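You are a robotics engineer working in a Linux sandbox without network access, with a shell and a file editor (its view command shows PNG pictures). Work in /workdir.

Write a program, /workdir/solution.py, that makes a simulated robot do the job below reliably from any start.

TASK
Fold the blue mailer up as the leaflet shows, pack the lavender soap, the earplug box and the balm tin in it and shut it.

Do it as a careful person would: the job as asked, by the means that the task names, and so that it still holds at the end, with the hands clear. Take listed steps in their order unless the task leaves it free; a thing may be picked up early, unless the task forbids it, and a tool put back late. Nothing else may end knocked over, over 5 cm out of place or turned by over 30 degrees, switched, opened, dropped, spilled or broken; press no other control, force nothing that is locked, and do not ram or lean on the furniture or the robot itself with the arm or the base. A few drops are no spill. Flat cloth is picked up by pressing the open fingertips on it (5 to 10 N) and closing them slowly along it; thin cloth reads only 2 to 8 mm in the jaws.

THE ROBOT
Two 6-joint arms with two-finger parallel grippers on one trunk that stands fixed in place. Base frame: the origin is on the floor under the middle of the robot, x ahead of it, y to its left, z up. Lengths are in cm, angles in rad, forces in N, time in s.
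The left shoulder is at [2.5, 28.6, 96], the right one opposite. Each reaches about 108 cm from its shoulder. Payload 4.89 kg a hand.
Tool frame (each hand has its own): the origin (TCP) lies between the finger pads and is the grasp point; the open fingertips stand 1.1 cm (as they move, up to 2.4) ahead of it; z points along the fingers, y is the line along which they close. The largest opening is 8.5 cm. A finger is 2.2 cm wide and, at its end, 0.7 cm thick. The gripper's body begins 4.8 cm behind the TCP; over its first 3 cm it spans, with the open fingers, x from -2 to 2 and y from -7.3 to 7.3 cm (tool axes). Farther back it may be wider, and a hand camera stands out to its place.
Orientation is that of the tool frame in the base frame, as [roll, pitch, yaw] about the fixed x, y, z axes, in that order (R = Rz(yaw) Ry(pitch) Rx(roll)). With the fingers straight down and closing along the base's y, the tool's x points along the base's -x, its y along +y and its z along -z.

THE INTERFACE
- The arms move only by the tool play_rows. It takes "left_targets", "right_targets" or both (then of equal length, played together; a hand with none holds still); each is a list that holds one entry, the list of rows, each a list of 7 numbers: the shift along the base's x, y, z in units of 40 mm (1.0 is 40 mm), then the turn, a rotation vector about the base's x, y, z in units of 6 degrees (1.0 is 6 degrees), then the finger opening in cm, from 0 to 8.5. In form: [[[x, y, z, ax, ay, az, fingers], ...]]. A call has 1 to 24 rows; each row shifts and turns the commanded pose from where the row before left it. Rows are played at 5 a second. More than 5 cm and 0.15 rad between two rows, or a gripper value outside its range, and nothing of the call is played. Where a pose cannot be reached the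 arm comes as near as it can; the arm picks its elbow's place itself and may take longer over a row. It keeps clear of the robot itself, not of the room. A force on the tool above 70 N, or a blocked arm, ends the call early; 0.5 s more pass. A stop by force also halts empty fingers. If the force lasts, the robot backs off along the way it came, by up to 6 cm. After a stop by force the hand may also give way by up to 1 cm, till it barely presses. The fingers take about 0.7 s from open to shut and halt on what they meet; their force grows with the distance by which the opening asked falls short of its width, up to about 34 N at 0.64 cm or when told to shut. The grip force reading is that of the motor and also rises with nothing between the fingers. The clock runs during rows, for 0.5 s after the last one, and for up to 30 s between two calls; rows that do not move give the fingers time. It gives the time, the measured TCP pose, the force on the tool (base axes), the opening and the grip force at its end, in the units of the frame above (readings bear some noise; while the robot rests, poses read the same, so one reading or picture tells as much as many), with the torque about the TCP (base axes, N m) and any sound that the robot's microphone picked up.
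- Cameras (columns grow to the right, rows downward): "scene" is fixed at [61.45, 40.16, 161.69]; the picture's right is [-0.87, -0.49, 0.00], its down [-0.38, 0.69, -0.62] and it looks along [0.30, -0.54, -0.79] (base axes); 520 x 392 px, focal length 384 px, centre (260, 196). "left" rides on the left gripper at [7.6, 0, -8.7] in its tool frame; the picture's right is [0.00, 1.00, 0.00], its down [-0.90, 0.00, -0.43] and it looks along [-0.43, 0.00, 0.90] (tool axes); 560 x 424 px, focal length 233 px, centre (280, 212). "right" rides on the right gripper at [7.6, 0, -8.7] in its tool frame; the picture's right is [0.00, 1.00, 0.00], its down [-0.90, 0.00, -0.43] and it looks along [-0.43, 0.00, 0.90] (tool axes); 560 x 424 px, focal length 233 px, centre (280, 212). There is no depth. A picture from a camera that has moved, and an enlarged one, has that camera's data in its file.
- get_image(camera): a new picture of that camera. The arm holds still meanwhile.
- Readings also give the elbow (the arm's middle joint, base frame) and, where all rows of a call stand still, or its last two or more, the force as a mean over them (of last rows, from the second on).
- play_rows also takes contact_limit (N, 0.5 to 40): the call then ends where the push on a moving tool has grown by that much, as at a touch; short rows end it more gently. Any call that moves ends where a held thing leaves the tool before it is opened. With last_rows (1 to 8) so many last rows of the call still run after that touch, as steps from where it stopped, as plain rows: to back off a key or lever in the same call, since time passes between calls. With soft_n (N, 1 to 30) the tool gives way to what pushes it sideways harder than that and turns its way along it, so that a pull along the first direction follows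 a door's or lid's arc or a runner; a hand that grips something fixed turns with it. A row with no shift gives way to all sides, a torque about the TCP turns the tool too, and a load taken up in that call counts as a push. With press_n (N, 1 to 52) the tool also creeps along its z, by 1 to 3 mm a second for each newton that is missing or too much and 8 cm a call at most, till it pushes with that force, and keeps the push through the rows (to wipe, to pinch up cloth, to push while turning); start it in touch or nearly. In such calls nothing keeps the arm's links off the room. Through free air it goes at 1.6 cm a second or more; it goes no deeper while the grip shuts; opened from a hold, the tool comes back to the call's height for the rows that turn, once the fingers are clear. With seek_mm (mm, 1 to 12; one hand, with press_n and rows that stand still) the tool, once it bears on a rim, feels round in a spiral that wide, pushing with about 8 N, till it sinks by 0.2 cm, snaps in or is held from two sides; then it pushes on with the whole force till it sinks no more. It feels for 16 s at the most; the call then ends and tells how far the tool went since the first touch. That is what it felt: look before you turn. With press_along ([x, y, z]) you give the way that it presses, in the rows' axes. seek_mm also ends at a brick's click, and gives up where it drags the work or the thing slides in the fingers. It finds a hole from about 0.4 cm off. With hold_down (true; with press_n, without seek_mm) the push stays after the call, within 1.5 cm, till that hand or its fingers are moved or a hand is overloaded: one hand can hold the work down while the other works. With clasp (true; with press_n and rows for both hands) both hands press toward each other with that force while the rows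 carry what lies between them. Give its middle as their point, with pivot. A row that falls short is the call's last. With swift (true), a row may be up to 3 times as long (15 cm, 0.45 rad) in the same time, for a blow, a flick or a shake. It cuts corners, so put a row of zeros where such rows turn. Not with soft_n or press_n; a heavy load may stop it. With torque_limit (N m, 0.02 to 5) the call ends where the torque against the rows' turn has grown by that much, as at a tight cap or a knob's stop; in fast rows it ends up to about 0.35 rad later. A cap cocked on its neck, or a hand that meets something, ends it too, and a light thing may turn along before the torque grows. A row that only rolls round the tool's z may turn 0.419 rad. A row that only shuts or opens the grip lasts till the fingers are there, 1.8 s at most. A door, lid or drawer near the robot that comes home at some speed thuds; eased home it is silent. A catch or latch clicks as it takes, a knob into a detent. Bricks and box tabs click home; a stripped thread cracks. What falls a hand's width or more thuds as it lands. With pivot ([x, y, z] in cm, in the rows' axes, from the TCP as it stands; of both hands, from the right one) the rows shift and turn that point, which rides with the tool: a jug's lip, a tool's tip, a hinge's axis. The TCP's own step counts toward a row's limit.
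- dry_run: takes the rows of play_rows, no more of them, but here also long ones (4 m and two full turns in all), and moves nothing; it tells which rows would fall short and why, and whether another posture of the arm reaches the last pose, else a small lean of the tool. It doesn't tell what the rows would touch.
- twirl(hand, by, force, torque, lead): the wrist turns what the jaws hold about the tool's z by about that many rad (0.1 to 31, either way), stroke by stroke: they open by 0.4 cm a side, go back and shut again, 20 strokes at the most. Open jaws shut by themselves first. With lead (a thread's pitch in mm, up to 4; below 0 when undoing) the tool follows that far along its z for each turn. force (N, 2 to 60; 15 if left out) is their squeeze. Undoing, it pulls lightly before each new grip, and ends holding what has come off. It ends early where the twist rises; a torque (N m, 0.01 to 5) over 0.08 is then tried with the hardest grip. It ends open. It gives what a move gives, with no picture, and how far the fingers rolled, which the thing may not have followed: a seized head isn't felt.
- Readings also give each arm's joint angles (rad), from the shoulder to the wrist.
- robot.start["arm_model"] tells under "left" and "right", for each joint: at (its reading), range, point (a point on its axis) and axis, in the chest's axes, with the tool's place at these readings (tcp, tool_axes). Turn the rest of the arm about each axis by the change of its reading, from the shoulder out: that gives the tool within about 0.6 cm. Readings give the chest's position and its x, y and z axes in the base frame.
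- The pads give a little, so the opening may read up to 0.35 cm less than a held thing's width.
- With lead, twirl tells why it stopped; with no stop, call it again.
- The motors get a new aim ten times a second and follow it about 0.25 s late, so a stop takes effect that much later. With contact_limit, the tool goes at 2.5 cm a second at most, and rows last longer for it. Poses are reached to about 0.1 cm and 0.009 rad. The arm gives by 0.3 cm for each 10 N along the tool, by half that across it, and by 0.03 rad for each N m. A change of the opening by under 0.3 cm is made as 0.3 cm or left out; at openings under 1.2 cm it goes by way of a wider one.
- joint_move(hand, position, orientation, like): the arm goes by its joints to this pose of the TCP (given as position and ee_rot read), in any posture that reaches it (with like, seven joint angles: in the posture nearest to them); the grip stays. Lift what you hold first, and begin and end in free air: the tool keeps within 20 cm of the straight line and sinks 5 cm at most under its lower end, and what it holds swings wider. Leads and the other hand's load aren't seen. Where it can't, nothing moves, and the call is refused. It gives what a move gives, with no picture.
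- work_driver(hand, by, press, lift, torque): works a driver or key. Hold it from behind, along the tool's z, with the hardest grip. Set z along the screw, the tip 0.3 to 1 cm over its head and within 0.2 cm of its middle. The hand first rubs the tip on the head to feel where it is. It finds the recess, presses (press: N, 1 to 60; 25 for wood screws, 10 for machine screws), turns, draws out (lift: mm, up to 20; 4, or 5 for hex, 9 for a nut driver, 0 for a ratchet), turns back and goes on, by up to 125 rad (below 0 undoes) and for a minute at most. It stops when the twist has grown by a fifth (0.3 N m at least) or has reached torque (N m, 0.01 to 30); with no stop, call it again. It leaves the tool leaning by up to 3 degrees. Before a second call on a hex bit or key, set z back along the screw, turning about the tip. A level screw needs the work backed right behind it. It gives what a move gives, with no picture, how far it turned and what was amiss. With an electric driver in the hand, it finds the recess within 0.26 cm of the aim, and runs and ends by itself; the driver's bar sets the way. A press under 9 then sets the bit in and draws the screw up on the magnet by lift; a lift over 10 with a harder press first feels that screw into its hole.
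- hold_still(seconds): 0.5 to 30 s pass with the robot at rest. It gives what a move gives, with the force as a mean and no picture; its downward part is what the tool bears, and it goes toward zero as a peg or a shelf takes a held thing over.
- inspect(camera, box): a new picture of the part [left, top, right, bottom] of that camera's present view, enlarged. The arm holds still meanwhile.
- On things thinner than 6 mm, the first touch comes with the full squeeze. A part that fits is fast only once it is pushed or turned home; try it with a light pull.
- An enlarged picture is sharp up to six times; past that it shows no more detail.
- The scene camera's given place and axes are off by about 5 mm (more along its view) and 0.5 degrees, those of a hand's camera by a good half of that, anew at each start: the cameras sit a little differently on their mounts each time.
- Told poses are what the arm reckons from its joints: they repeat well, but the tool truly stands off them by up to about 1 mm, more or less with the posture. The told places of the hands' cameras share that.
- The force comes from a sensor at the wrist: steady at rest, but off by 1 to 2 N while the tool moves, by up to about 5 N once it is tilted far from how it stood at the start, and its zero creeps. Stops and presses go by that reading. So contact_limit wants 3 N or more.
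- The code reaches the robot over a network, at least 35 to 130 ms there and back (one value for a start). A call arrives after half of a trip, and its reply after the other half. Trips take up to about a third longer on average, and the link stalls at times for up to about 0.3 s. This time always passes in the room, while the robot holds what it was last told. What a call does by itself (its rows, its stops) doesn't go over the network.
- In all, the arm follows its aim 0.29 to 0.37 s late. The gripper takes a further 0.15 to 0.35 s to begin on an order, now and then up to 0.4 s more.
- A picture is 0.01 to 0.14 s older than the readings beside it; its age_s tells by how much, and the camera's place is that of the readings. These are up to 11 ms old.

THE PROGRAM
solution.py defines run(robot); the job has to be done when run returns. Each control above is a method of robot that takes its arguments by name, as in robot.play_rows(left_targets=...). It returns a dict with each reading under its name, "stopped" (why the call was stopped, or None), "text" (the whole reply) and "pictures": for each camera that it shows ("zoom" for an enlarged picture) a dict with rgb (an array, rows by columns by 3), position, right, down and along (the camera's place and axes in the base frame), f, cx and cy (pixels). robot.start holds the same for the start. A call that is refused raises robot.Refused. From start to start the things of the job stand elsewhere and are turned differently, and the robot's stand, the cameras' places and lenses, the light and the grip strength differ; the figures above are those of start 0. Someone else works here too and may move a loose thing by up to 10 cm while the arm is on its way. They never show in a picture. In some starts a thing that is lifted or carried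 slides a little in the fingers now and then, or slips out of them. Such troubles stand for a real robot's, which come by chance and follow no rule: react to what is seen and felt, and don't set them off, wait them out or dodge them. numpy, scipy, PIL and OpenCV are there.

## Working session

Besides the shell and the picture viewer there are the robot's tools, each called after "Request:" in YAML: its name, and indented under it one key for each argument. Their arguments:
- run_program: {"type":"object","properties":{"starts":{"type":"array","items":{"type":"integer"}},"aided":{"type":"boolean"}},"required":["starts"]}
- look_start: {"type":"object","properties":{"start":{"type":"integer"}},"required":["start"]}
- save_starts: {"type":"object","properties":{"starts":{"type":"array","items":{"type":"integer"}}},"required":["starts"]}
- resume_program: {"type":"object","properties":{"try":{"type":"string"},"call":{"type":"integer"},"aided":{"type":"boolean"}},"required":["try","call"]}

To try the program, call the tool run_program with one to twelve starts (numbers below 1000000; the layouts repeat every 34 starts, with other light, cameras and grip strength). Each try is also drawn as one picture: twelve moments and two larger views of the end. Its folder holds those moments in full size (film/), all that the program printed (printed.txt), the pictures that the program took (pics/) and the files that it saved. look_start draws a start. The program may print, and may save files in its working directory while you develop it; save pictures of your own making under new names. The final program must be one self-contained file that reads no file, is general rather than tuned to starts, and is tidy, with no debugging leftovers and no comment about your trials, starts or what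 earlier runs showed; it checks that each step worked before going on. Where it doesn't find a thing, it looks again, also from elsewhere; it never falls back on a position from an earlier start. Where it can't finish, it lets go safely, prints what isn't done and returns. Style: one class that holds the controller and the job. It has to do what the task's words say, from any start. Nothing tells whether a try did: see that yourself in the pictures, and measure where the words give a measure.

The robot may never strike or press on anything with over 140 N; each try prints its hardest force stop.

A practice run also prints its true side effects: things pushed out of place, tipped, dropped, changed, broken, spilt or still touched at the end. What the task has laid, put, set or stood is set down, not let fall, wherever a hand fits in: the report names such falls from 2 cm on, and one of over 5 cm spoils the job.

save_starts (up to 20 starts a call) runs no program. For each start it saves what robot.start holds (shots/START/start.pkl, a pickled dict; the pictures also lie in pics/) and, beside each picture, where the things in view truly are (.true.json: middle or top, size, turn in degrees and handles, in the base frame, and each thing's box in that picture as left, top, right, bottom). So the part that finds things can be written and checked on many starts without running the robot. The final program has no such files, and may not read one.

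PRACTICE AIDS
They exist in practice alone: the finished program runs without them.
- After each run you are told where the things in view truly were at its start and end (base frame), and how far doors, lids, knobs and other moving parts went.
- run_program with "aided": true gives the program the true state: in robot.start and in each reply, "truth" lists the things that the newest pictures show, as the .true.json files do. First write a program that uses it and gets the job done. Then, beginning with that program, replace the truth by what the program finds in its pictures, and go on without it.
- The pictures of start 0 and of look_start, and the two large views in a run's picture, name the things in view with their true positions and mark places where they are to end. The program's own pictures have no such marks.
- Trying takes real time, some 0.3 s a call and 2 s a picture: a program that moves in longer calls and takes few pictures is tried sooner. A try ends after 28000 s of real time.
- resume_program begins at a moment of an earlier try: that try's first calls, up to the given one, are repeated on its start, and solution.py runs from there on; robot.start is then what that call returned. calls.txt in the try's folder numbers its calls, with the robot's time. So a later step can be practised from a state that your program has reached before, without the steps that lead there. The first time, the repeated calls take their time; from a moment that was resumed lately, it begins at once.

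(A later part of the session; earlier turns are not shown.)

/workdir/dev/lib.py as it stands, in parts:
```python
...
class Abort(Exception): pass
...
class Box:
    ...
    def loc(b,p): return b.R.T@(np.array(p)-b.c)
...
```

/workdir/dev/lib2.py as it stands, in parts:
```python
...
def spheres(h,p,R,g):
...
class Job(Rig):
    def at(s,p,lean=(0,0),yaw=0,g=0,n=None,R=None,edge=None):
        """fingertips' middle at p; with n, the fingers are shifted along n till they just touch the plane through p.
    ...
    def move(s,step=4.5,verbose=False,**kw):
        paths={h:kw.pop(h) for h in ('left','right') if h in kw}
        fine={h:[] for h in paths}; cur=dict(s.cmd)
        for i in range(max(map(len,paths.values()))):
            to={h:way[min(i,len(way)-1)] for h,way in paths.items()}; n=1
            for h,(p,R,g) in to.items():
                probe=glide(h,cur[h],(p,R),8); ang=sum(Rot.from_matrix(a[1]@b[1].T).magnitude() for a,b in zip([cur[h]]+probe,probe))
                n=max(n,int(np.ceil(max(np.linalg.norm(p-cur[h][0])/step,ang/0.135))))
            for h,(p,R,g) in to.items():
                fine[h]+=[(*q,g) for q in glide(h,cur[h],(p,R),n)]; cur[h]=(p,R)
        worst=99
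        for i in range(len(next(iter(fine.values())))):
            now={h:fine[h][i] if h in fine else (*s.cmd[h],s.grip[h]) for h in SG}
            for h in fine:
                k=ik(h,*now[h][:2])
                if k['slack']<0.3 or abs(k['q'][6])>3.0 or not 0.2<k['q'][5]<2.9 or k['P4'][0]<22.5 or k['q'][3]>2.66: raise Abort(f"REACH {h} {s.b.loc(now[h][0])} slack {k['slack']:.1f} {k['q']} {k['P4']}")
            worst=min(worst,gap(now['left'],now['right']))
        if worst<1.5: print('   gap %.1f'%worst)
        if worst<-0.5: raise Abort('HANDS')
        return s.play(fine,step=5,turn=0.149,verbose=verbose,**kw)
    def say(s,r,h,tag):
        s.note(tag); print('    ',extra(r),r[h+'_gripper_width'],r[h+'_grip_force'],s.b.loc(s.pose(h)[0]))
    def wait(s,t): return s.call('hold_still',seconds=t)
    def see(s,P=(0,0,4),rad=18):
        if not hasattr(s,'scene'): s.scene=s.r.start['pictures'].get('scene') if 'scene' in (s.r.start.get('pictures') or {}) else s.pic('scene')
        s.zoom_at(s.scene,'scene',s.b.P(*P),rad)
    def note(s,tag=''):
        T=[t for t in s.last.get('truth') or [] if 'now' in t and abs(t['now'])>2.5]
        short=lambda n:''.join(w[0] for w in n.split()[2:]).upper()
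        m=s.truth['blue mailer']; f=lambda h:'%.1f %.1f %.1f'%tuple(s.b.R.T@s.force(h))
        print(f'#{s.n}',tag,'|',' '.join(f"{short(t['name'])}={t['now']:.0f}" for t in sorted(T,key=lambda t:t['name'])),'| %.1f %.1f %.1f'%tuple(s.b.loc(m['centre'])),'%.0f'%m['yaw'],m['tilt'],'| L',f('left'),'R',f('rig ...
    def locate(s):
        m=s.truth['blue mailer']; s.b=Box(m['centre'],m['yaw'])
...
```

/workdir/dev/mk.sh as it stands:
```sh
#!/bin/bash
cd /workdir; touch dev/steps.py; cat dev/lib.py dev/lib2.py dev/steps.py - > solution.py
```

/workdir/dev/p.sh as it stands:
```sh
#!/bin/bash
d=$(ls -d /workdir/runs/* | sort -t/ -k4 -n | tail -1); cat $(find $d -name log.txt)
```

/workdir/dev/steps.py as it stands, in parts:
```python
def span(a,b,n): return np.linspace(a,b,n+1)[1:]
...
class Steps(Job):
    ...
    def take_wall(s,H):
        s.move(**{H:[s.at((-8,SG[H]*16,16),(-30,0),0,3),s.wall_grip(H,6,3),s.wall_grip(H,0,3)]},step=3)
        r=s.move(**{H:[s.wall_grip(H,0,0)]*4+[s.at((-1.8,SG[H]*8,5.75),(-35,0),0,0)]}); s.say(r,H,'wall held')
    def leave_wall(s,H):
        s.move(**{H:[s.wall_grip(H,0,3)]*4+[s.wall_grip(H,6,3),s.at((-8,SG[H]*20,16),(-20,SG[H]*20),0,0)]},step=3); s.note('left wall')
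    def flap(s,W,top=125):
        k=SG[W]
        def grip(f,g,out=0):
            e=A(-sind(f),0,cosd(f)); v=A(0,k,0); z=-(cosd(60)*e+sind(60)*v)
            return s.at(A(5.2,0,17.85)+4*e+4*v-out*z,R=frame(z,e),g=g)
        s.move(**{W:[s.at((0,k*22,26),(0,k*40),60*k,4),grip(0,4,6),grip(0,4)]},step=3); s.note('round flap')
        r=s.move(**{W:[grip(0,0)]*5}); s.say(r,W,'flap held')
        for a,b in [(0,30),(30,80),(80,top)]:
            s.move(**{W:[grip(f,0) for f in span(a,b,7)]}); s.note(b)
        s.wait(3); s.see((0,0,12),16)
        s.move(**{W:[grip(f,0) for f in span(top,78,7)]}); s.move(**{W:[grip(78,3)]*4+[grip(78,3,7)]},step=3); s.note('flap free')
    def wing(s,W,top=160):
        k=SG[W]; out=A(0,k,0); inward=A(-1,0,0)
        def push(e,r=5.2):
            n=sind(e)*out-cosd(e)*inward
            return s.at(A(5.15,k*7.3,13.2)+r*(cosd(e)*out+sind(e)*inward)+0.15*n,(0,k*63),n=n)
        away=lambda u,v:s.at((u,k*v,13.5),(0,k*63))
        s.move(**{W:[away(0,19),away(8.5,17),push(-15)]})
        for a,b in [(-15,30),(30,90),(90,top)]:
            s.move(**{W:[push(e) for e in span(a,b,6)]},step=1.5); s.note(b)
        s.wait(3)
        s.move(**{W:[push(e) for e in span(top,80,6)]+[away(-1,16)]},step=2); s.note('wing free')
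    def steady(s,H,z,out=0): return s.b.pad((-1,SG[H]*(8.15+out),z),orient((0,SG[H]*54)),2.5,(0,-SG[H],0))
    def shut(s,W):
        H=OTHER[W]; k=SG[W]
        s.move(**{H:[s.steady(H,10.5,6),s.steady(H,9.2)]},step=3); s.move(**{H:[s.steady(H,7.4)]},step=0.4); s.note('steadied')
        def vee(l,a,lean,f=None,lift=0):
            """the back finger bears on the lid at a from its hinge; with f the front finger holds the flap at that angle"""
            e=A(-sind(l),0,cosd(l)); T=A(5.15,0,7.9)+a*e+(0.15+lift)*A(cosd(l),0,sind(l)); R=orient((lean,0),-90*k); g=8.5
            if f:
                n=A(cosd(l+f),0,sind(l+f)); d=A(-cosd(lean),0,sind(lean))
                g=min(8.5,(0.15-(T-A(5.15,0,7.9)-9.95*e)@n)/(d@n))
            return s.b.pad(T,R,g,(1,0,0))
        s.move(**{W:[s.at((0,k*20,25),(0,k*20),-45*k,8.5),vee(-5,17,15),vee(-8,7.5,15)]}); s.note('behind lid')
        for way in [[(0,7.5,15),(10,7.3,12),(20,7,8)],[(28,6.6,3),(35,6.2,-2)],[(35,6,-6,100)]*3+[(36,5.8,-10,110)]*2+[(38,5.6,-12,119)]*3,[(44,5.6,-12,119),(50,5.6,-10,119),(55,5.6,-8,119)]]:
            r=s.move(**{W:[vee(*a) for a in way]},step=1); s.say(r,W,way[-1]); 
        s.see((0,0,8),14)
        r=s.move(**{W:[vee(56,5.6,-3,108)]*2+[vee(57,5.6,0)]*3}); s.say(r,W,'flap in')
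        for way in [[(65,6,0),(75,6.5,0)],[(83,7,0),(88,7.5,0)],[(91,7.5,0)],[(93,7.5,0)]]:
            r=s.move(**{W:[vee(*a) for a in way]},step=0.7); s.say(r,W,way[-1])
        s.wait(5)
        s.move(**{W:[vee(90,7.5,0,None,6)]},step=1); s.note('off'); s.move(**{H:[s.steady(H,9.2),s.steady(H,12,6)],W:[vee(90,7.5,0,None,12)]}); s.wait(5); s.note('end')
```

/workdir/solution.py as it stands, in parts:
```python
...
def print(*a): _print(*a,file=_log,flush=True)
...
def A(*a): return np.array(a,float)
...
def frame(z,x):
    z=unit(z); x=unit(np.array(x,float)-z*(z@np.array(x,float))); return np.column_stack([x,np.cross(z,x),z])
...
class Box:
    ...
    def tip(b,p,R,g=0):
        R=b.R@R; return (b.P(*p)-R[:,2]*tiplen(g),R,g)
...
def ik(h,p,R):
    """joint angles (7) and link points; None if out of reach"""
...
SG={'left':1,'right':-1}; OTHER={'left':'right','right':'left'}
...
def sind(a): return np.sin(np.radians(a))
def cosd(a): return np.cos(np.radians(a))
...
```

View /workdir/view/a.png

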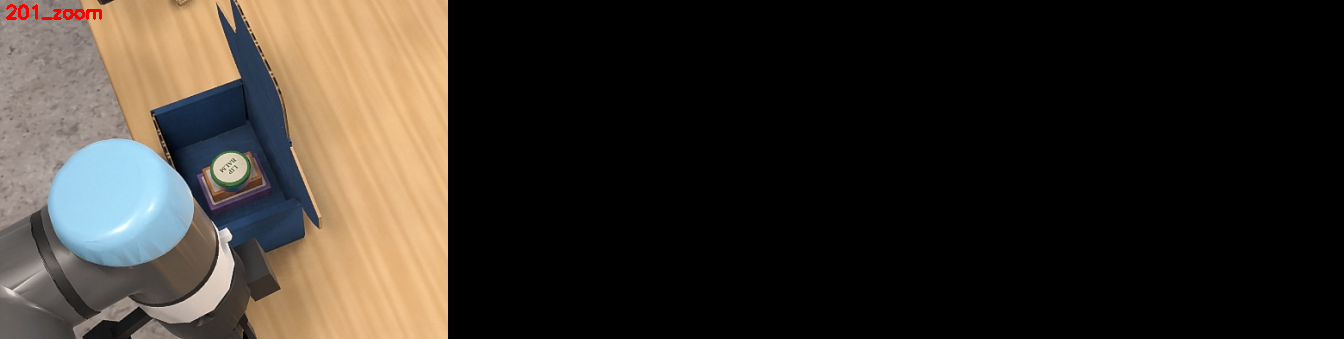

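```bash
cd /workdir && cat > /tmp/t.py <<'EOF'
import os,sys; os.chdir('/tmp'); sys.path.insert(0,'/workdir')
from solution import *
from builtins import print
for c in ((65,-4.5),(69.5,-20),(65,-30)):
  b=Box(c,-90)
  for W in ('right','left'):
   k=SG[W]
   for a in (60,45,35):
    print(c,W,a)
    for f in (0,60,97,110,125):
        e=A(-sind(f),0,cosd(f)); v=A(0,k,0); z=-(cosd(a)*e+sind(a)*v)
        p,R,g=b.tip(A(5.2,0,17.85)+4*e+4*v,frame(z,e),0); K=ik(W,p,R)
        if c[1]==-4.5 and W=='right' or f==110: print('   ',f,K['q'],'W',K['W'],'P4',K['P4'],'P3',K['P4']+13.4*K['n'])
EOF
python3 /tmp/t.py; ls runs/028*/film | tail -3
```

```text
(65, -4.5) right 60
    0 [-0.05  0.53  0.    1.65  2.11  0.53  1.48] W [ 70.2  -31.54 109.15] P4 [ 60.24 -31.08 109.94] P3 [ 59.63 -44.47 109.94]
    60 [-0.06  0.71  0.    2.03  3.73  0.47  1.5 ] W [ 55.22 -31.54 100.5 ] P4 [ 49.73 -31.21  92.14] P3 [ 48.93 -44.58  92.14]
    97 [-0.06  1.04  0.    1.82  4.57  0.46  1.59] W [ 53.03 -31.54  89.74] P4 [ 54.39 -31.62  79.84] P3 [ 53.55 -45.    79.84]
    110 [-0.06  1.14  0.    1.68  4.78  0.47  1.62] W [ 53.94 -31.54  85.93] P4 [ 57.74 -31.77  76.69] P3 [ 56.91 -45.15  76.69]
    125 [-0.06  1.23  0.    1.5   4.98  0.48  1.64] W [ 56.03 -31.54  81.93] P4 [ 62.27 -31.91  74.12] P3 [ 61.48 -45.28  74.12]
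(65, -4.5) right 45
    0 [0.02 0.49 0.   1.58 2.1  0.79 1.6 ] W [ 70.2  -27.31 114.66] P4 [ 60.2  -27.51 114.46] P3 [ 60.47 -40.91 114.46]
    60 [0.03 0.62 0.   2.12 3.8  0.81 1.59] W [ 50.45 -27.31 103.26] P4 [ 45.57 -27.45  94.53] P3 [ 45.96 -40.85  94.53]
    97 [0.03 1.03 0.   1.94 4.66 0.82 1.57] W [ 47.56 -27.31  89.07] P4 [ 48.74 -27.27  79.14] P3 [ 49.16 -40.67  79.14]
    110 [0.03 1.16 0.   1.79 4.86 0.81 1.56] W [ 48.77 -27.31  84.05] P4 [ 52.09 -27.21  74.62] P3 [ 52.49 -40.6   74.62]
    125 [0.03 1.28 0.   1.58 5.03 0.81 1.55] W [ 51.51 -27.31  78.77] P4 [ 57.12 -27.15  70.49] P3 [ 57.5  -40.55  70.49]
(65, -4.5) right 35
    0 [0.07 0.49 0.   1.52 2.06 0.96 1.66] W [ 70.2  -23.76 117.64] P4 [ 60.24 -24.5  117.12] P3 [ 61.24 -37.87 117.12]
    60 [0.11 0.57 0.   2.15 3.8  1.06 1.64] W [ 47.86 -23.76 104.75] P4 [ 43.2  -24.29  95.92] P3 [ 44.71 -37.6   95.92]
    97 [0.12 1.04 0.   1.97 4.7  1.08 1.55] W [ 44.6  -23.76  88.71] P4 [ 45.72 -23.62  78.77] P3 [ 47.36 -36.92  78.77]
    110 [0.12 1.18 0.   1.82 4.89 1.07 1.52] W [ 45.96 -23.76  83.03] P4 [ 49.13 -23.38  73.55] P3 [ 50.71 -36.69  73.55]
    125 [0.11 1.31 0.   1.59 5.05 1.05 1.5 ] W [ 49.07 -23.76  77.06] P4 [ 54.45 -23.16  68.65] P3 [ 55.92 -36.48  68.65]
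(65, -4.5) left 60
    110 [0.12 1.16 0.   1.62 4.64 0.64 1.5 ] W [53.94 22.54 85.93] P4 [56.78 22.19 76.35] P3 [58.43 35.48 76.35]
(65, -4.5) left 45
    110 [0.23 1.18 0.   1.69 4.73 1.   1.48] W [48.77 18.31 84.05] P4 [51.56 17.66 74.47] P3 [54.59 30.71 74.47]
(65, -4.5) left 35
    110 [0.32 1.2  0.   1.69 4.76 1.26 1.46] W [45.96 14.76 83.03] P4 [48.76 13.84 73.47] P3 [52.94 26.57 73.47]
(69.5, -20) right 60
    110 [-0.35  1.15  0.    1.46  5.06  0.22  2.13] W [ 58.44 -47.04  85.93] P4 [ 65.67 -49.7   79.56] P3 [ 61.04 -62.27  79.56]
(69.5, -20) right 45
    110 [-0.3   1.16  0.    1.69  4.94  0.51  1.78] W [ 53.27 -42.81  84.05] P4 [ 58.01 -44.3   75.37] P3 [ 53.99 -57.08  75.37]
(69.5, -20) right 35
    110 [-0.24  1.17  0.    1.78  4.95  0.73  1.69] W [ 50.46 -39.26  83.03] P4 [ 54.52 -40.27  73.95] P3 [ 51.29 -53.27  73.95]
(69.5, -20) left 60
    110 [0.37 1.29 0.   1.23 4.31 0.88 1.41] W [58.44  7.04 85.93] P4 [60.5   6.23 76.18] P3 [65.4  18.7  76.18]
(69.5, -20) left 45
    110 [0.47 1.3  0.   1.26 4.39 1.24 1.41] W [53.27  2.81 84.05] P4 [55.54  1.65 74.38] P3 [61.64 13.58 74.38]
(69.5, -20) left 35
    110 [0.55 1.33 0.   1.22 4.41 1.48 1.39] W [50.46 -0.74 83.03] P4 [52.87 -2.2  73.43] P3 [59.83  9.24 73.43]
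(65, -30) right 60
    110 [-0.57  0.93  0.    1.57 -0.23  0.19 -3.02] W [ 53.94 -57.04  85.93] P4 [ 61.62 -62.    89.98] P3 [ 54.35 -73.26  89.98]
(65, -30) right 45
    110 [-0.56  1.1   0.    1.73  5.31  0.31  2.2 ] W [ 48.77 -52.81  84.05] P4 [ 55.43 -56.95  77.85] P3 [ 48.36 -68.33  77.85]
(65, -30) right 35
    110 [-0.52  1.14  0.    1.86  5.2   0.5   1.93] W [ 45.96 -49.26  83.03] P4 [ 51.07 -52.15  74.93] P3 [ 44.46 -63.81  74.93]
(65, -30) left 60
    110 [0.55 1.33 0.   1.12 4.22 1.05 1.36] W [53.94 -2.96 85.93] P4 [55.62 -3.99 76.13] P3 [62.6   7.45 76.13]
(65, -30) left 45
    110 [0.65 1.36 0.   1.1  4.28 1.41 1.36] W [48.77 -7.19 84.05] P4 [50.72 -8.67 74.35] P3 [58.81  2.01 74.35]
(65, -30) left 35
    110 [0.72 1.4  0.   1.02 4.28 1.65 1.34] W [ 45.96 -10.74  83.03] P4 [ 48.08 -12.59  73.43] P3 [56.9  -2.5  73.43]
09_339s.png
10_344s.png
11_361s.png
```

View /workdir/runs/028_start20/film.png

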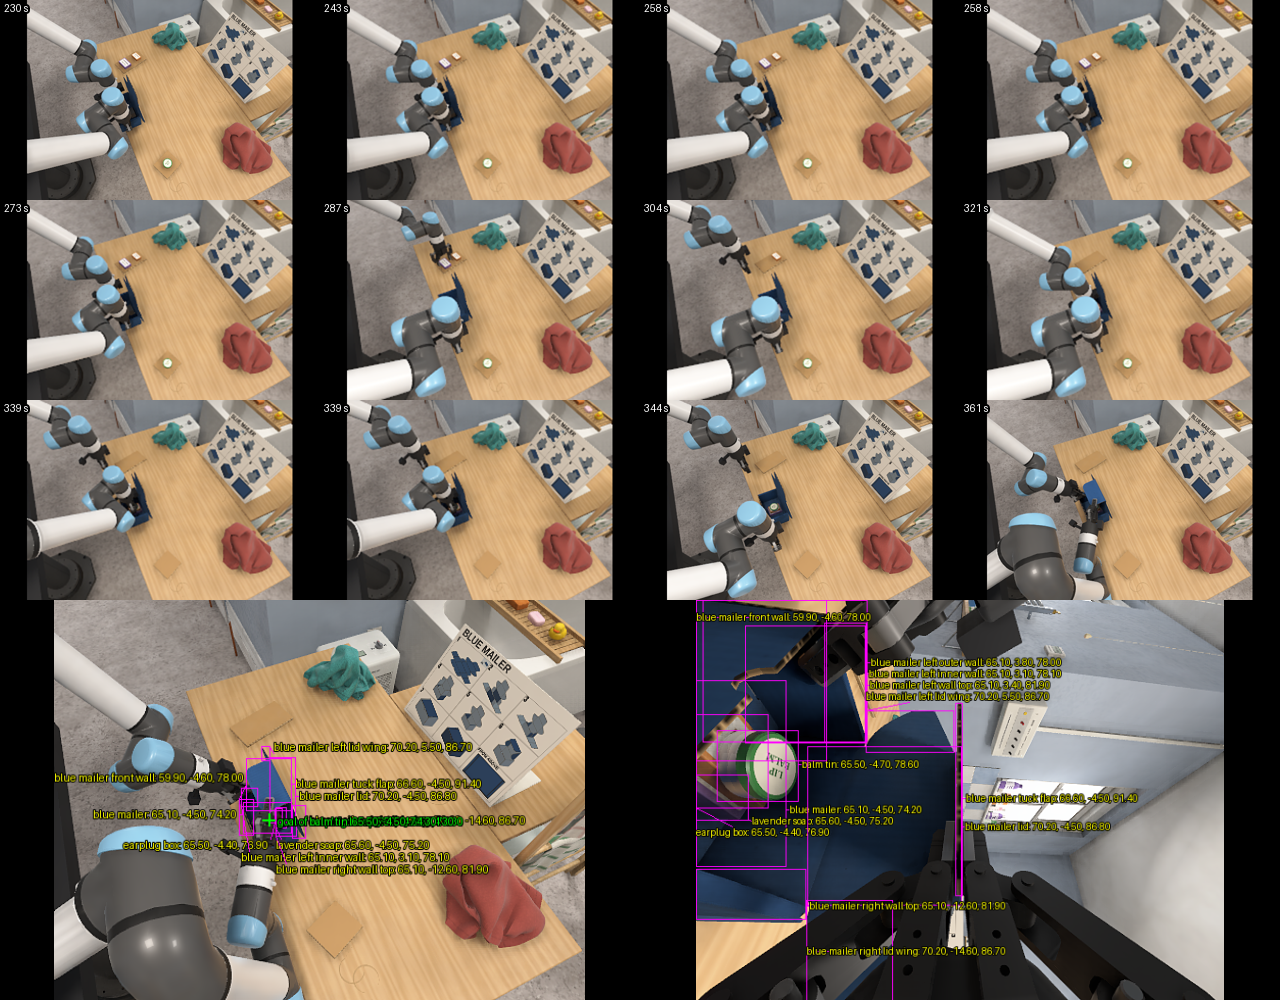

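```bash
cd /workdir
python3 - <<'EOF'
t=open('dev/steps.py').read()
a=t.index("        for a,b in [(0,30),(30,80),(80,top)]:"); b=t.index("    def wing(")
t=t[:a]+'''        for a,b in [(0,30),(30,82)]:
            s.move(**{W:[grip(f,0) for f in span(a,b,7)]}); s.note(b)
        s.wait(2)
        s.move(**{W:[grip(f,0) for f in span(82,52,4)]}); s.move(**{W:[grip(52,3)]*4+[grip(52,3,7)]},step=3); s.note('flap free')
        def push(f):
            n=A(cosd(f),0,sind(f)); r=np.interp(f,[50,135],[6,5.3])
            return s.at(A(5.15,k*1.5,17.85)+r*A(-sind(f),0,cosd(f))+0.15*n,(np.interp(f,[60,135],[0,-20]),k*25),n=n)
        s.move(**{W:[s.at((-1,k*12,27),(0,k*35),20*k),s.at((1,k*1.5,26),(0,k*25)),push(40)]})
        for a,b in [(40,80),(80,100),(100,top)]:
            s.move(**{W:[push(f) for f in span(a,b,5)]},step=1); s.note(b)
        s.wait(3)
        s.move(**{W:[push(f) for f in span(top,65,5)]+[s.at((-2,k*16,24),(0,k*45))]},step=3); s.note('flap free')
'''+t[b:]
t=t.replace("def flap(s,W,top=125)","def flap(s,W,top=132)")
open('dev/steps.py','w').write(t)
t=open('dev/lib2.py').read()
t=t.replace("            worst=min(worst,gap","""                C,rad=spheres(h,*now[h]); C,rad=C[13:],rad[13:]
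                low=(np.hypot(np.maximum(getattr(s,'edge',57)-C[:,0],0),np.maximum(C[:,2]-74,0))-rad).min()
                if low<1.0: raise Abort(f"TABLE {h} {s.b.loc(now[h][0])} {low:.1f}")
            worst=min(worst,gap""")
open('dev/lib2.py','w').write(t)
EOF
cat > /tmp/main.py <<'EOF'
@guard
def run(robot):
    s=Steps(robot); s.locate(); s.grip['right']=5; s.grip['left']=4.3
    s.take_wall('right'); s.flap('left'); s.wing('left'); s.see((0,0,8))
    s.take_wall('left'); s.leave_wall('right'); s.wing('right'); s.leave_wall('left'); s.see((0,0,8)); s.locate()
    s.shut('left'); s.see()
EOF
dev/mk.sh < /tmp/main.py; python3 dev/fake.py 65 -4.5 -90 | grep -v '^     '; grep -n inspect runs/028*/calls.txt | tail -2
```

```text
84:84 196.9 s inspect
158:158 344.2 s inspect
```

Request:
resume_program:
  try: "028_start20"
  call: 157
  aided: true

```text
start 20: the program ran to its end; ended at 447 s after 45 calls; force stops 1, the hardest at 80 N; side effects: post lid is still touched; post flap is still touched; picture: runs/029_start20/film.png
truly, at the start (base frame, cm): blue mailer middle [73.8, -1.8, 74.1], turned -88.0 degrees; lavender soap middle [71.4, 28.8, 75.8], turned -73.0 degrees; blue mailer inside top [74.2, -1.8, 74.3], turned -88.0 degrees; earplug box middle [79.9, 31.3, 75.7], turned -73.0 degrees; balm tin middle [69.3, -37.4, 75.7], turned -158.0 degrees; blue mailer right front ear middle [65.3, -12.3, 74.1], turned to -0.0 degrees (shut 90.0, open 0.0); blue mailer left inner wall middle [73.3, 18.6, 74.2], turned to -0.0 degrees (shut 90.0, open 0.0); blue mailer front wall middle [64.9, -2.1, 74.1], turned to 0.0 degrees (shut 90.0, open 0.0); long cork mat middle [75.5, 29.9, 74.4], turned 17.0 degrees; blue mailer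 right wall top middle [74.3, -18.2, 74.1], turned to 0.0 degrees (shut 90.0, open 0.0); blue mailer left front ear middle [64.7, 8.2, 74.1], turned to -0.0 degrees (shut 90.0, open 0.0); blue mailer right inner wall middle [74.4, -22.3, 74.1], turned to 0.0 degrees (shut 90.0, open 0.0); blue mailer left wall top middle [73.4, 14.5, 74.2], turned to 0.0 degrees (shut 90.0, open 0.0); blue mailer right outer wall middle [74.2, -14.0, 74.1], turned to -0.0 degrees (shut 90.0, open 0.0); small cork mat middle [69.3, -37.4, 74.4], turned -68.0 degrees; blue mailer left outer wall middle [73.5, 10.4, 74.2], turned to 0.0 degrees (shut 90.0, open 0.0)
truly, at the end (base frame, cm): blue mailer middle [61.6, -3.9, 74.2], turned -89.0 degrees; lavender soap middle [61.9, -3.7, 75.2], turned 2.0 degrees; blue mailer inside top [62.0, -3.8, 74.3], turned -89.0 degrees; earplug box middle [61.9, -3.6, 77.0], turned 2.0 degrees; balm tin middle [62.0, -4.0, 78.7], turned -155.0 degrees; blue mailer tuck flap middle [57.4, -4.0, 88.4], turned to 73.1 degrees (shut 90.0, open 0.0); blue mailer right wall top middle [61.9, -11.9, 81.9], turned to 83.8 degrees (shut 90.0, open 0.0); blue mailer lid middle [63.7, -3.8, 85.8], turned to 38.4 degrees (shut 90.0, open 0.0); blue mailer right lid wing middle [61.7, -11.1, 83.9], turned to 88.4 degrees (shut 90.0, open 0.0); blue mailer right outer wall middle [61.9, -12.2, 78.1], turned to 89.7 degrees (shut 90.0, open 0.0); blue mailer right inner wall middle [61.9, -11.5, 78.2], turned to 95.7 degrees (shut 90.0, open 0.0); blue mailer left lid wing middle [61.4, 3.4, 83.9], turned to 88.4 degrees (shut 90.0, open 0.0); blue mailer front wall middle [56.5, -4.0, 78.1], turned to 89.6 degrees (shut 90.0, open 0.0); blue mailer left wall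 top middle [61.5, 4.2, 81.9], turned to 86.1 degrees (shut 90.0, open 0.0); blue mailer back wall middle [66.8, -3.7, 78.0], turned to 90.5 degrees (shut 90.0, open 0.0); blue mailer left inner wall middle [61.5, 3.8, 78.2], turned to 93.4 degrees (shut 90.0, open 0.0)
truly, parts that move: blue mailer right front ear turns from 90 (shut) to 0 (open) degrees: -0 at the start, -0 to 91.1 on the way, 89.7 at the end; blue mailer left inner wall turns from 90 (shut) to 0 (open) degrees: -0 at the start, -0 to 93.6 on the way, 93.4 at the end; blue mailer front wall turns from 90 (shut) to 0 (open) degrees: 0 at the start, 0 to 89.6 on the way, 89.6 at the end; blue mailer right wall top turns from 90 (shut) to 0 (open) degrees: 0 at the start, 0 to 83.8 on the way, 83.8 at the end; blue mailer left front ear turns from 90 (shut) to 0 (open) degrees: -0 at the start, -0 to 90 on the way, 89.5 at the end; blue mailer right inner wall turns from 90 (shut) to 0 (open) degrees: 0 at the start, 0 to 98.8 on the way, 95.7 at the end; blue mailer left wall top turns from 90 (shut) to 0 (open) degrees: 0 at the start, 0 to 87.6 on the way, 86.1 at the end; blue mailer right outer wall turns from 90 (shut) to 0 (open) degrees: -0 at the start, -0 to 90.3 on the way, 89.7 at the end
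```

```bash
cd /workdir && sed -i 's/^\(.*\)T=\[t for t in s.last.get(.truth.) or \[\] if .now. in t and abs(t\[.now.\])>2.5\]/&; T=[t for t in T if not getattr(s,"brief",0) or not any(w in t["name"] for w in("ear","inner","outer","top"))]/' dev/lib2.py; dev/p.sh | sed -E 's/ ?[LR](BE|FE|IW|OW|WT)=[0-9]+//g'; python3 dev/t.py last zoom 3 0.8
```

```text
#2 wall held | BW=90 FW=89 | 0.0 -0.1 0.2 -90 0 | L -1.0 0.0 -0.2 R 0.8 -0.2 4.5
      0.96 32.7 [-3.14 -8.03  7.92]
#3 round flap | BW=90 FW=90 | 0.1 -0.1 0.2 -90 0 | L -0.1 -0.6 0.0 R 0.3 -0.5 3.6
#4 flap held | BW=90 FW=90 | 0.1 -0.1 0.2 -90 0 | L 0.1 -1.0 -0.7 R 1.4 -0.6 5.0
      0.29 28.4 [ 5.25  6.09 23.09]
#5 30 | BW=89 FW=90 TF=28 | 0.1 0.0 0.2 -91 0 | L -3.0 1.6 2.1 R 0.2 0.0 3.0
#6 82 | BW=89 FW=90 TF=81 | 0.1 0.0 0.2 -90 0 | L -1.3 1.3 1.4 R 3.0 -0.9 3.6
#9 flap free | BW=90 FW=90 TF=44 | 0.1 -0.1 0.2 -91 0 | L -1.1 -1.1 0.6 R 0.9 -2.2 3.7
#11 80 | BW=90 FW=90 L=6 TF=69 | 0.1 -0.1 0.2 -91 0 | L -0.7 -1.7 1.9 R 1.3 -1.2 3.7
#12 100 | BW=90 FW=90 L=6 TF=91 | 0.1 -0.1 0.2 -91 0 | L -1.0 -0.6 1.5 R 2.4 -0.6 5.6
#13 132 | BW=90 FW=90 L=5 TF=128 | 0.1 -0.1 0.2 -91 0 | L -2.0 -0.8 2.8 R -0.4 -1.7 3.7
#15 flap free | BW=90 FW=90 TF=74 | 0.1 -0.1 0.2 -91 0 | L -0.7 0.2 0.2 R 1.0 -1.2 3.6
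#17 30 | BW=91 FW=90 LLW=19 L=5 | -0.1 0.0 0.2 -90 0 | L 1.9 -0.1 -0.7 R -0.9 -1.8 5.9
#18 90 | FW=90 LLW=85 TF=73 | 0.0 0.0 0.2 -90 0 | L 1.0 1.1 -0.8 R -3.0 -2.0 4.4
#19 160 | FW=90 LLW=150 L=-4 TF=73 | 0.1 0.0 0.3 -91 1 | L -1.0 3.6 1.0 R -0.7 -3.0 4.6
#21 wing free | BW=90 FW=90 LLW=86 | 0.1 -0.1 0.2 -91 0 | L 0.6 -1.5 0.0 R -1.1 -1.3 4.8
#24 wall held | FW=90 LLW=86 | 0.1 -0.1 0.2 -91 0 | L -0.6 1.0 4.3 R 1.3 -0.7 4.4
      0.96 33.0 [-3.25  7.94  7.99]
#25 left wall | BW=90 FW=90 LLW=86 TF=71 | 0.1 -0.1 0.2 -90 0 | L -0.9 -0.1 6.6 R 0.2 -0.3 -1.1
#27 30 | BW=91 FW=90 LLW=86 L=6 RLW=20 | 0.0 0.0 0.2 -91 0 | L -1.2 0.8 4.7 R 1.0 -0.9 -2.7
#28 90 | FW=90 LLW=86 RLW=87 TF=71 | 0.1 0.0 0.2 -90 0 | L -4.1 -0.2 4.0 R -0.5 -1.8 -2.1
#29 160 | FW=90 LLW=86 L=-4 RLW=150 TF=71 | 0.2 0.0 0.3 -89 1 | L -2.1 2.3 4.4 R -2.6 -4.8 -1.3
#31 wing free | BW=90 FW=90 LLW=86 RLW=86 | 0.2 0.0 0.2 -90 0 | L -2.0 1.0 4.8 R -1.2 0.0 -2.2
#32 left wall | LLW=86 RLW=86 TF=68 | 0.2 0.0 0.1 -90 0 | L -1.4 -0.7 -0.1 R -1.3 0.4 -2.1
#35 steadied | BW=90 FW=90 LLW=86 RLW=86 TF=68 | 0.0 0.0 0.1 -90 0 | L -1.2 -0.8 0.2 R -2.8 -0.9 8.7
#36 behind lid | BW=90 FW=90 LLW=86 RLW=86 TF=69 | 0.0 0.0 0.1 -90 0 | L 0.0 -0.7 0.1 R -3.6 -1.1 8.8
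#37 (20, 7, 8) | BW=91 FW=90 LLW=86 L=16 RLW=86 TF=69 | 0.0 0.0 0.1 -90 0 | L 1.8 1.8 1.8 R -3.3 -1.3 8.6
      8.52 1.4 [-1.21  0.03 16.46]
#38 (35, 6.2, -2) | BW=91 FW=90 LLW=88 L=29 RLW=88 TF=70 | 0.0 0.0 0.1 -90 0 | L -0.2 0.8 7.1 R -2.6 -0.8 8.6
      8.59 1.1 [-2.66 -0.02 14.49]
#39 (38, 5.6, -12, 119) | BW=91 FW=90 LLW=86 L=17 RLW=86 TF=98 | -0.1 0.0 0.1 -89 0 | L 5.6 1.3 12.4 R -3.5 -1.4 8.7
      7.27 29.1 [-0.88  0.02 14.77]
#40 (55, 5.6, -8, 119) | BW=91 FW=90 LLW=86 L=21 RLW=87 TF=91 | -0.1 0.0 0.1 -89 0 | L 2.5 2.1 23.0 R -2.8 -0.9 8.1
      7.68 32.8 [-1.47  0.01 14.66]
#42 flap in | FW=90 LLW=88 L=33 RLW=89 TF=69 | -0.1 0.0 0.1 -89 0 | L 8.4 2.8 26.1 R -3.1 -1.3 8.4
      8.76 1.9 [-3.17 -0.04 13.9 ]
#43 (75, 6.5, 0) | FW=90 LLW=88 L=39 RLW=89 TF=66 | -0.6 0.0 0.1 -89 0 | L 20.1 1.1 34.6 R -4.2 -2.9 7.9
      8.83 3.0 [-4.27 -0.06 13.27]
#44 (88, 7.5, 0) | FW=90 LLW=89 L=44 RLW=89 TF=62 | -1.7 0.2 0.1 -89 0 | L 26.6 -8.4 54.2 R -5.6 -2.3 5.2
      8.95 3.5 [-5.99  0.09 12.68]
ABORT STOP stopped in row 1 (left hand): the force on the tool passed its limit at 80 N (the readings are from after the stop); the commanded pose is now the measured onestops so far: 1, the hardest at 80 N
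/workdir/runs/029_start20 3
```

View /workdir/view/a.png

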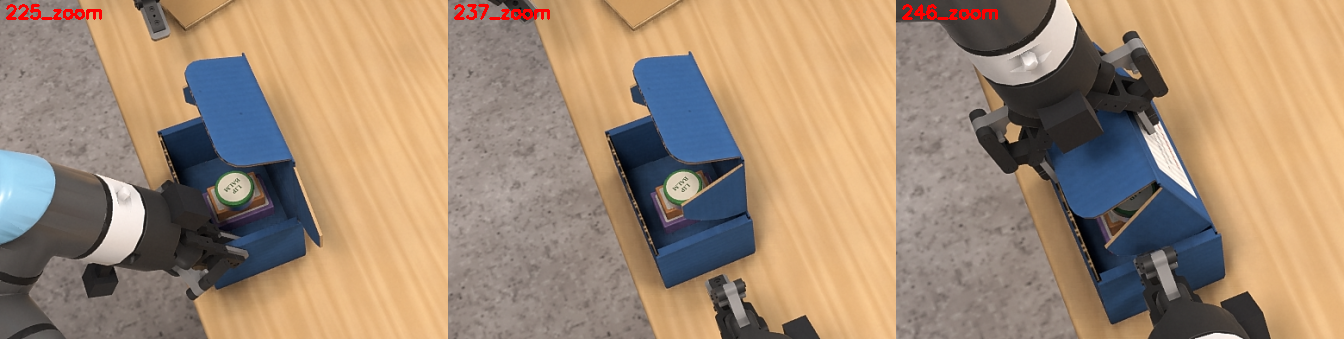

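```bash
cd /workdir
python3 - <<'EOF'
t=open('dev/steps.py').read()
a=t.index("    def shut(s,W):")
t=t[:a]+'''    def shut(s,W):
        H=OTHER[W]; k=SG[W]
        s.move(**{H:[s.steady(H,10.5,6),s.steady(H,9.2)]},step=3); s.move(**{H:[s.steady(H,7.0)]},step=0.4); s.note('steadied')
        hinge=A(5.15,0,7.9); along=lambda a:A(-sind(a),0,cosd(a)); outer=lambda a:A(cosd(a),0,sind(a))
        def lid(l,a=7.5,lift=0,lean=8): return s.at(hinge+a*along(l)+(0.15+lift)*outer(l),(lean,k*8),n=outer(l))
        def flap(l,f,r=4.5,lift=0): return s.at(hinge+9.95*along(l)+r*along(l+f)+(0.15+lift)*outer(l+f),(-15,k*8),n=outer(l+f))
        def go(way,tag,limit=12):
            r=s.move(**{W:way},step=1,contact_limit=limit); s.say(r,W,tag)
            if r['stopped']: raise Abort(r['stopped'])
        s.move(**{W:[s.at((-2,k*18,24),(0,k*20)),lid(0,16,1.5),lid(0,7.5,1.5)]}); s.note('behind lid')
        for a,b in [(0,30),(30,60),(60,79)]: go([lid(l) for l in span(a,b,5)],b)
        s.wait(3)
        s.move(**{W:[lid(l) for l in span(79,45,5)]+[lid(45,9,4),flap(50,68,4.5,5),flap(50,68,4.5,2)]},step=2); s.note('creased'); s.see((0,0,8),14)
        for way in [[(50,68),(47,80)],[(44,92),(41,105),(41,118)],[(47,118),(53,118),(58,118)]]: go([flap(*a) for a in way],way[-1])
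        s.see((0,0,8),14)
        s.move(**{W:[flap(58,108),flap(56,95),flap(56,95,-2,2),lid(56,8,3),lid(56,8,1)]},step=1.5); s.note('tucked'); s.see((0,0,8),14)
        for a,b in [(56,75),(75,85),(85,89)]: go([lid(l,8,0,4) for l in span(a,b,3)],b)
        for d in (0,-0.3,-0.6): go([lid(90,8,d,2)],d,25)
        s.wait(5)
        s.move(**{W:[lid(90,8,6,2)]},step=1); s.note('off'); s.move(**{H:[s.steady(H,9.2),s.steady(H,12,6)],W:[s.at((-5,k*20,20),(0,k*20))]}); s.wait(10); s.note('end')
'''
open('dev/steps.py','w').write(t)
EOF
cat > /tmp/main.py <<'EOF'
@guard
def run(robot):
    s=Steps(robot); s.locate(); s.grip['right']=0; s.grip['left']=0; s.brief=1
    s.shut('left'); s.see()
EOF
dev/mk.sh < /tmp/main.py; python3 dev/fake.py 65 -4.5 -90 | grep -v '^     '; grep -n inspect runs/029*/calls.txt | tail -3
```

```text
179:179 396.4 s inspect
190:190 425.0 s inspect
198:198 440.3 s inspect
```

Request:
resume_program:
  try: "029_start20"
  call: 189
  aided: true

```text
start 20: the program ran to its end; ended at 486 s after 27 calls; force stops 0; side effects: none; picture: runs/030_start20/film.png
truly, at the start (base frame, cm): blue mailer middle [73.8, -1.8, 74.1], turned -88.0 degrees; lavender soap middle [71.4, 28.8, 75.8], turned -73.0 degrees; blue mailer inside top [74.2, -1.8, 74.3], turned -88.0 degrees; earplug box middle [79.9, 31.3, 75.7], turned -73.0 degrees; balm tin middle [69.3, -37.4, 75.7], turned -158.0 degrees; blue mailer right front ear middle [65.3, -12.3, 74.1], turned to -0.0 degrees (shut 90.0, open 0.0); blue mailer left inner wall middle [73.3, 18.6, 74.2], turned to -0.0 degrees (shut 90.0, open 0.0); blue mailer front wall middle [64.9, -2.1, 74.1], turned to 0.0 degrees (shut 90.0, open 0.0); long cork mat middle [75.5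, 29.9, 74.4], turned 17.0 degrees; blue mailer right wall top middle [74.3, -18.2, 74.1], turned to 0.0 degrees (shut 90.0, open 0.0); blue mailer left front ear middle [64.7, 8.2, 74.1], turned to -0.0 degrees (shut 90.0, open 0.0); blue mailer right inner wall middle [74.4, -22.3, 74.1], turned to 0.0 degrees (shut 90.0, open 0.0); blue mailer left wall top middle [73.4, 14.5, 74.2], turned to 0.0 degrees (shut 90.0, open 0.0); blue mailer right outer wall middle [74.2, -14.0, 74.1], turned to -0.0 degrees (shut 90.0, open 0.0); small cork mat middle [69.3, -37.4, 74.4], turned -68.0 degrees; blue mailer left outer wall middle [73.5, 10.4, 74.2], turned to 0.0 degrees (shut 90.0, open 0.0)
truly, at the end (base frame, cm): blue mailer middle [65.2, -4.5, 74.1], turned -90.0 degrees; lavender soap middle [65.7, -4.4, 75.2], turned 0.0 degrees; blue mailer inside top [65.6, -4.5, 74.3], turned -90.0 degrees; earplug box middle [65.6, -4.3, 76.9], turned 0.0 degrees; balm tin middle [65.6, -4.6, 78.6], turned -156.0 degrees; blue mailer right wall top middle [65.3, -12.5, 81.9], turned to 82.2 degrees (shut 90.0, open 0.0); blue mailer right outer wall middle [65.3, -12.8, 78.0], turned to 89.7 degrees (shut 90.0, open 0.0); blue mailer right lid wing middle [65.6, -11.7, 78.8], turned to 89.3 degrees (shut 90.0, open 0.0); blue mailer right inner wall middle [65.3, -12.1, 78.2], turned to 97.2 degrees (shut 90.0, open 0.0); blue mailer right back ear middle [68.1, -12.4, 77.8], turned to 89.9 degrees (shut 90.0, open 0.0); blue mailer lid middle [65.2, -4.5, 81.6], turned to 91.5 degrees (shut 90.0, open 0.0); blue mailer tuck flap middle [60.3, -4.5, 77.9], turned to 88.2 degrees (shut 90.0, open 0.0); blue mailer front wall middle [60.0, -4.5, 78.0], turned to 89.3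 degrees (shut 90.0, open 0.0); blue mailer back wall middle [70.3, -4.4, 78.0], turned to 91.0 degrees (shut 90.0, open 0.0); blue mailer left wall top middle [65.2, 3.6, 81.9], turned to 86.2 degrees (shut 90.0, open 0.0); small cork mat middle [69.3, -37.4, 74.4], turned -68.0 degrees
truly, parts that move: blue mailer right front ear turns from 90 (shut) to 0 (open) degrees: -0 at the start, -0 to 90 on the way, 89.9 at the end; blue mailer left inner wall turns from 90 (shut) to 0 (open) degrees: -0 at the start, -0 to 93.6 on the way, 93.5 at the end; blue mailer front wall turns from 90 (shut) to 0 (open) degrees: 0 at the start, 0 to 89.6 on the way, 89.3 at the end; blue mailer right wall top turns from 90 (shut) to 0 (open) degrees: 0 at the start, 0 to 82.4 on the way, 82.2 at the end; blue mailer left front ear turns from 90 (shut) to 0 (open) degrees: -0 at the start, -0 to 90 on the way, 89.5 at the end; blue mailer right inner wall turns from 90 (shut) to 0 (open) degrees: 0 at the start, 0 to 98.5 on the way, 97.2 at the end; blue mailer left wall top turns from 90 (shut) to 0 (open) degrees: 0 at the start, 0 to 87.4 on the way, 86.2 at the end; blue mailer right outer wall turns from 90 (shut) to 0 (open) degrees: -0 at the start, -0 to 90.3 on the way, 89.7 at the end
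```

```bash
cd /workdir && dev/p.sh | grep -v '^      [0-9]'; python3 dev/t.py last zoom 4 0.7
```

```text
#2 steadied | BW=90 FW=90 LLW=86 RLW=86 TF=68 | 0.0 0.0 0.1 -90 0 | L -1.5 -0.8 -0.1 R -6.0 -1.1 17.9
#3 behind lid | BW=90 FW=90 LLW=86 RLW=86 TF=68 | 0.0 0.0 0.1 -90 0 | L -0.6 0.5 -0.6 R -5.2 -1.0 17.8
#4 30 | FW=90 LLW=88 L=26 RLW=88 TF=68 | 0.0 0.0 0.2 -90 0 | L 2.6 1.3 -0.5 R -5.3 -0.8 17.8
#5 60 | FW=90 LLW=89 L=57 RLW=89 TF=68 | 0.0 0.0 0.1 -90 0 | L 0.7 -0.2 1.0 R -5.1 -0.5 17.6
#6 79 | FW=90 LLW=89 L=76 RLW=89 TF=68 | 0.0 0.0 0.1 -90 0 | L 0.4 0.2 1.7 R -4.7 -0.5 17.8
#8 creased | BW=91 FW=90 LLW=89 L=45 RLW=89 TF=68 | 0.0 0.0 0.1 -90 0 | L -0.7 -0.8 0.4 R -4.3 -0.7 17.6
#11 (47, 80) | FW=90 LLW=89 L=45 RLW=89 TF=81 | 0.0 0.0 0.1 -90 0 | L -2.4 -0.4 0.8 R -4.2 -0.5 17.6
#12 (41, 118) | FW=90 LLW=88 L=43 RLW=89 TF=115 | 0.0 0.0 0.1 -90 0 | L -3.4 -0.4 1.0 R -3.9 -0.7 17.2
#13 (58, 118) | FW=90 LLW=89 L=61 RLW=89 TF=116 | 0.0 0.0 0.1 -90 0 | L -3.4 -0.2 1.4 R -3.7 -0.7 17.5
#15 tucked | FW=90 LLW=89 L=60 RLW=89 TF=108 | 0.0 0.0 0.1 -90 0 | L -0.5 0.1 -0.4 R -3.6 -0.5 17.7
#17 75 | FW=90 LLW=89 L=73 RLW=89 TF=103 | 0.0 0.0 0.1 -90 0 | L -0.4 0.9 1.3 R -3.0 -0.6 17.4
#18 85 | FW=90 LLW=89 L=83 RLW=89 TF=96 | 0.0 0.0 0.1 -90 0 | L 0.0 -0.6 1.7 R -3.4 -0.5 17.7
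#19 89 | FW=90 LLW=89 L=86 RLW=89 TF=93 | 0.0 0.0 0.1 -90 0 | L -1.1 0.2 1.6 R -3.5 -0.6 17.3
#20 0 | FW=90 LLW=89 L=87 RLW=89 TF=92 | 0.0 0.0 0.1 -90 0 | L 0.6 -0.3 1.0 R -3.3 -0.9 17.7
#21 -0.3 | FW=89 LLW=89 L=90 RLW=89 TF=90 | 0.0 0.0 0.1 -90 0 | L 1.2 -0.2 2.9 R -3.4 -0.5 17.5
#22 -0.6 | FW=89 LLW=89 L=92 RLW=89 TF=88 | 0.0 0.0 0.1 -90 0 | L 0.7 -0.7 3.7 R -3.1 -0.5 17.6
#24 off | BW=91 FW=89 L=92 RLW=89 TF=88 | 0.0 0.0 0.1 -90 0 | L 0.0 0.3 -0.8 R -3.1 -0.7 17.4
#26 end | BW=91 FW=89 L=92 RLW=89 TF=88 | 0.0 0.0 0.1 -90 0 | L -0.7 -0.9 -0.4 R -1.3 0.3 -1.9
/workdir/runs/030_start20 4
```

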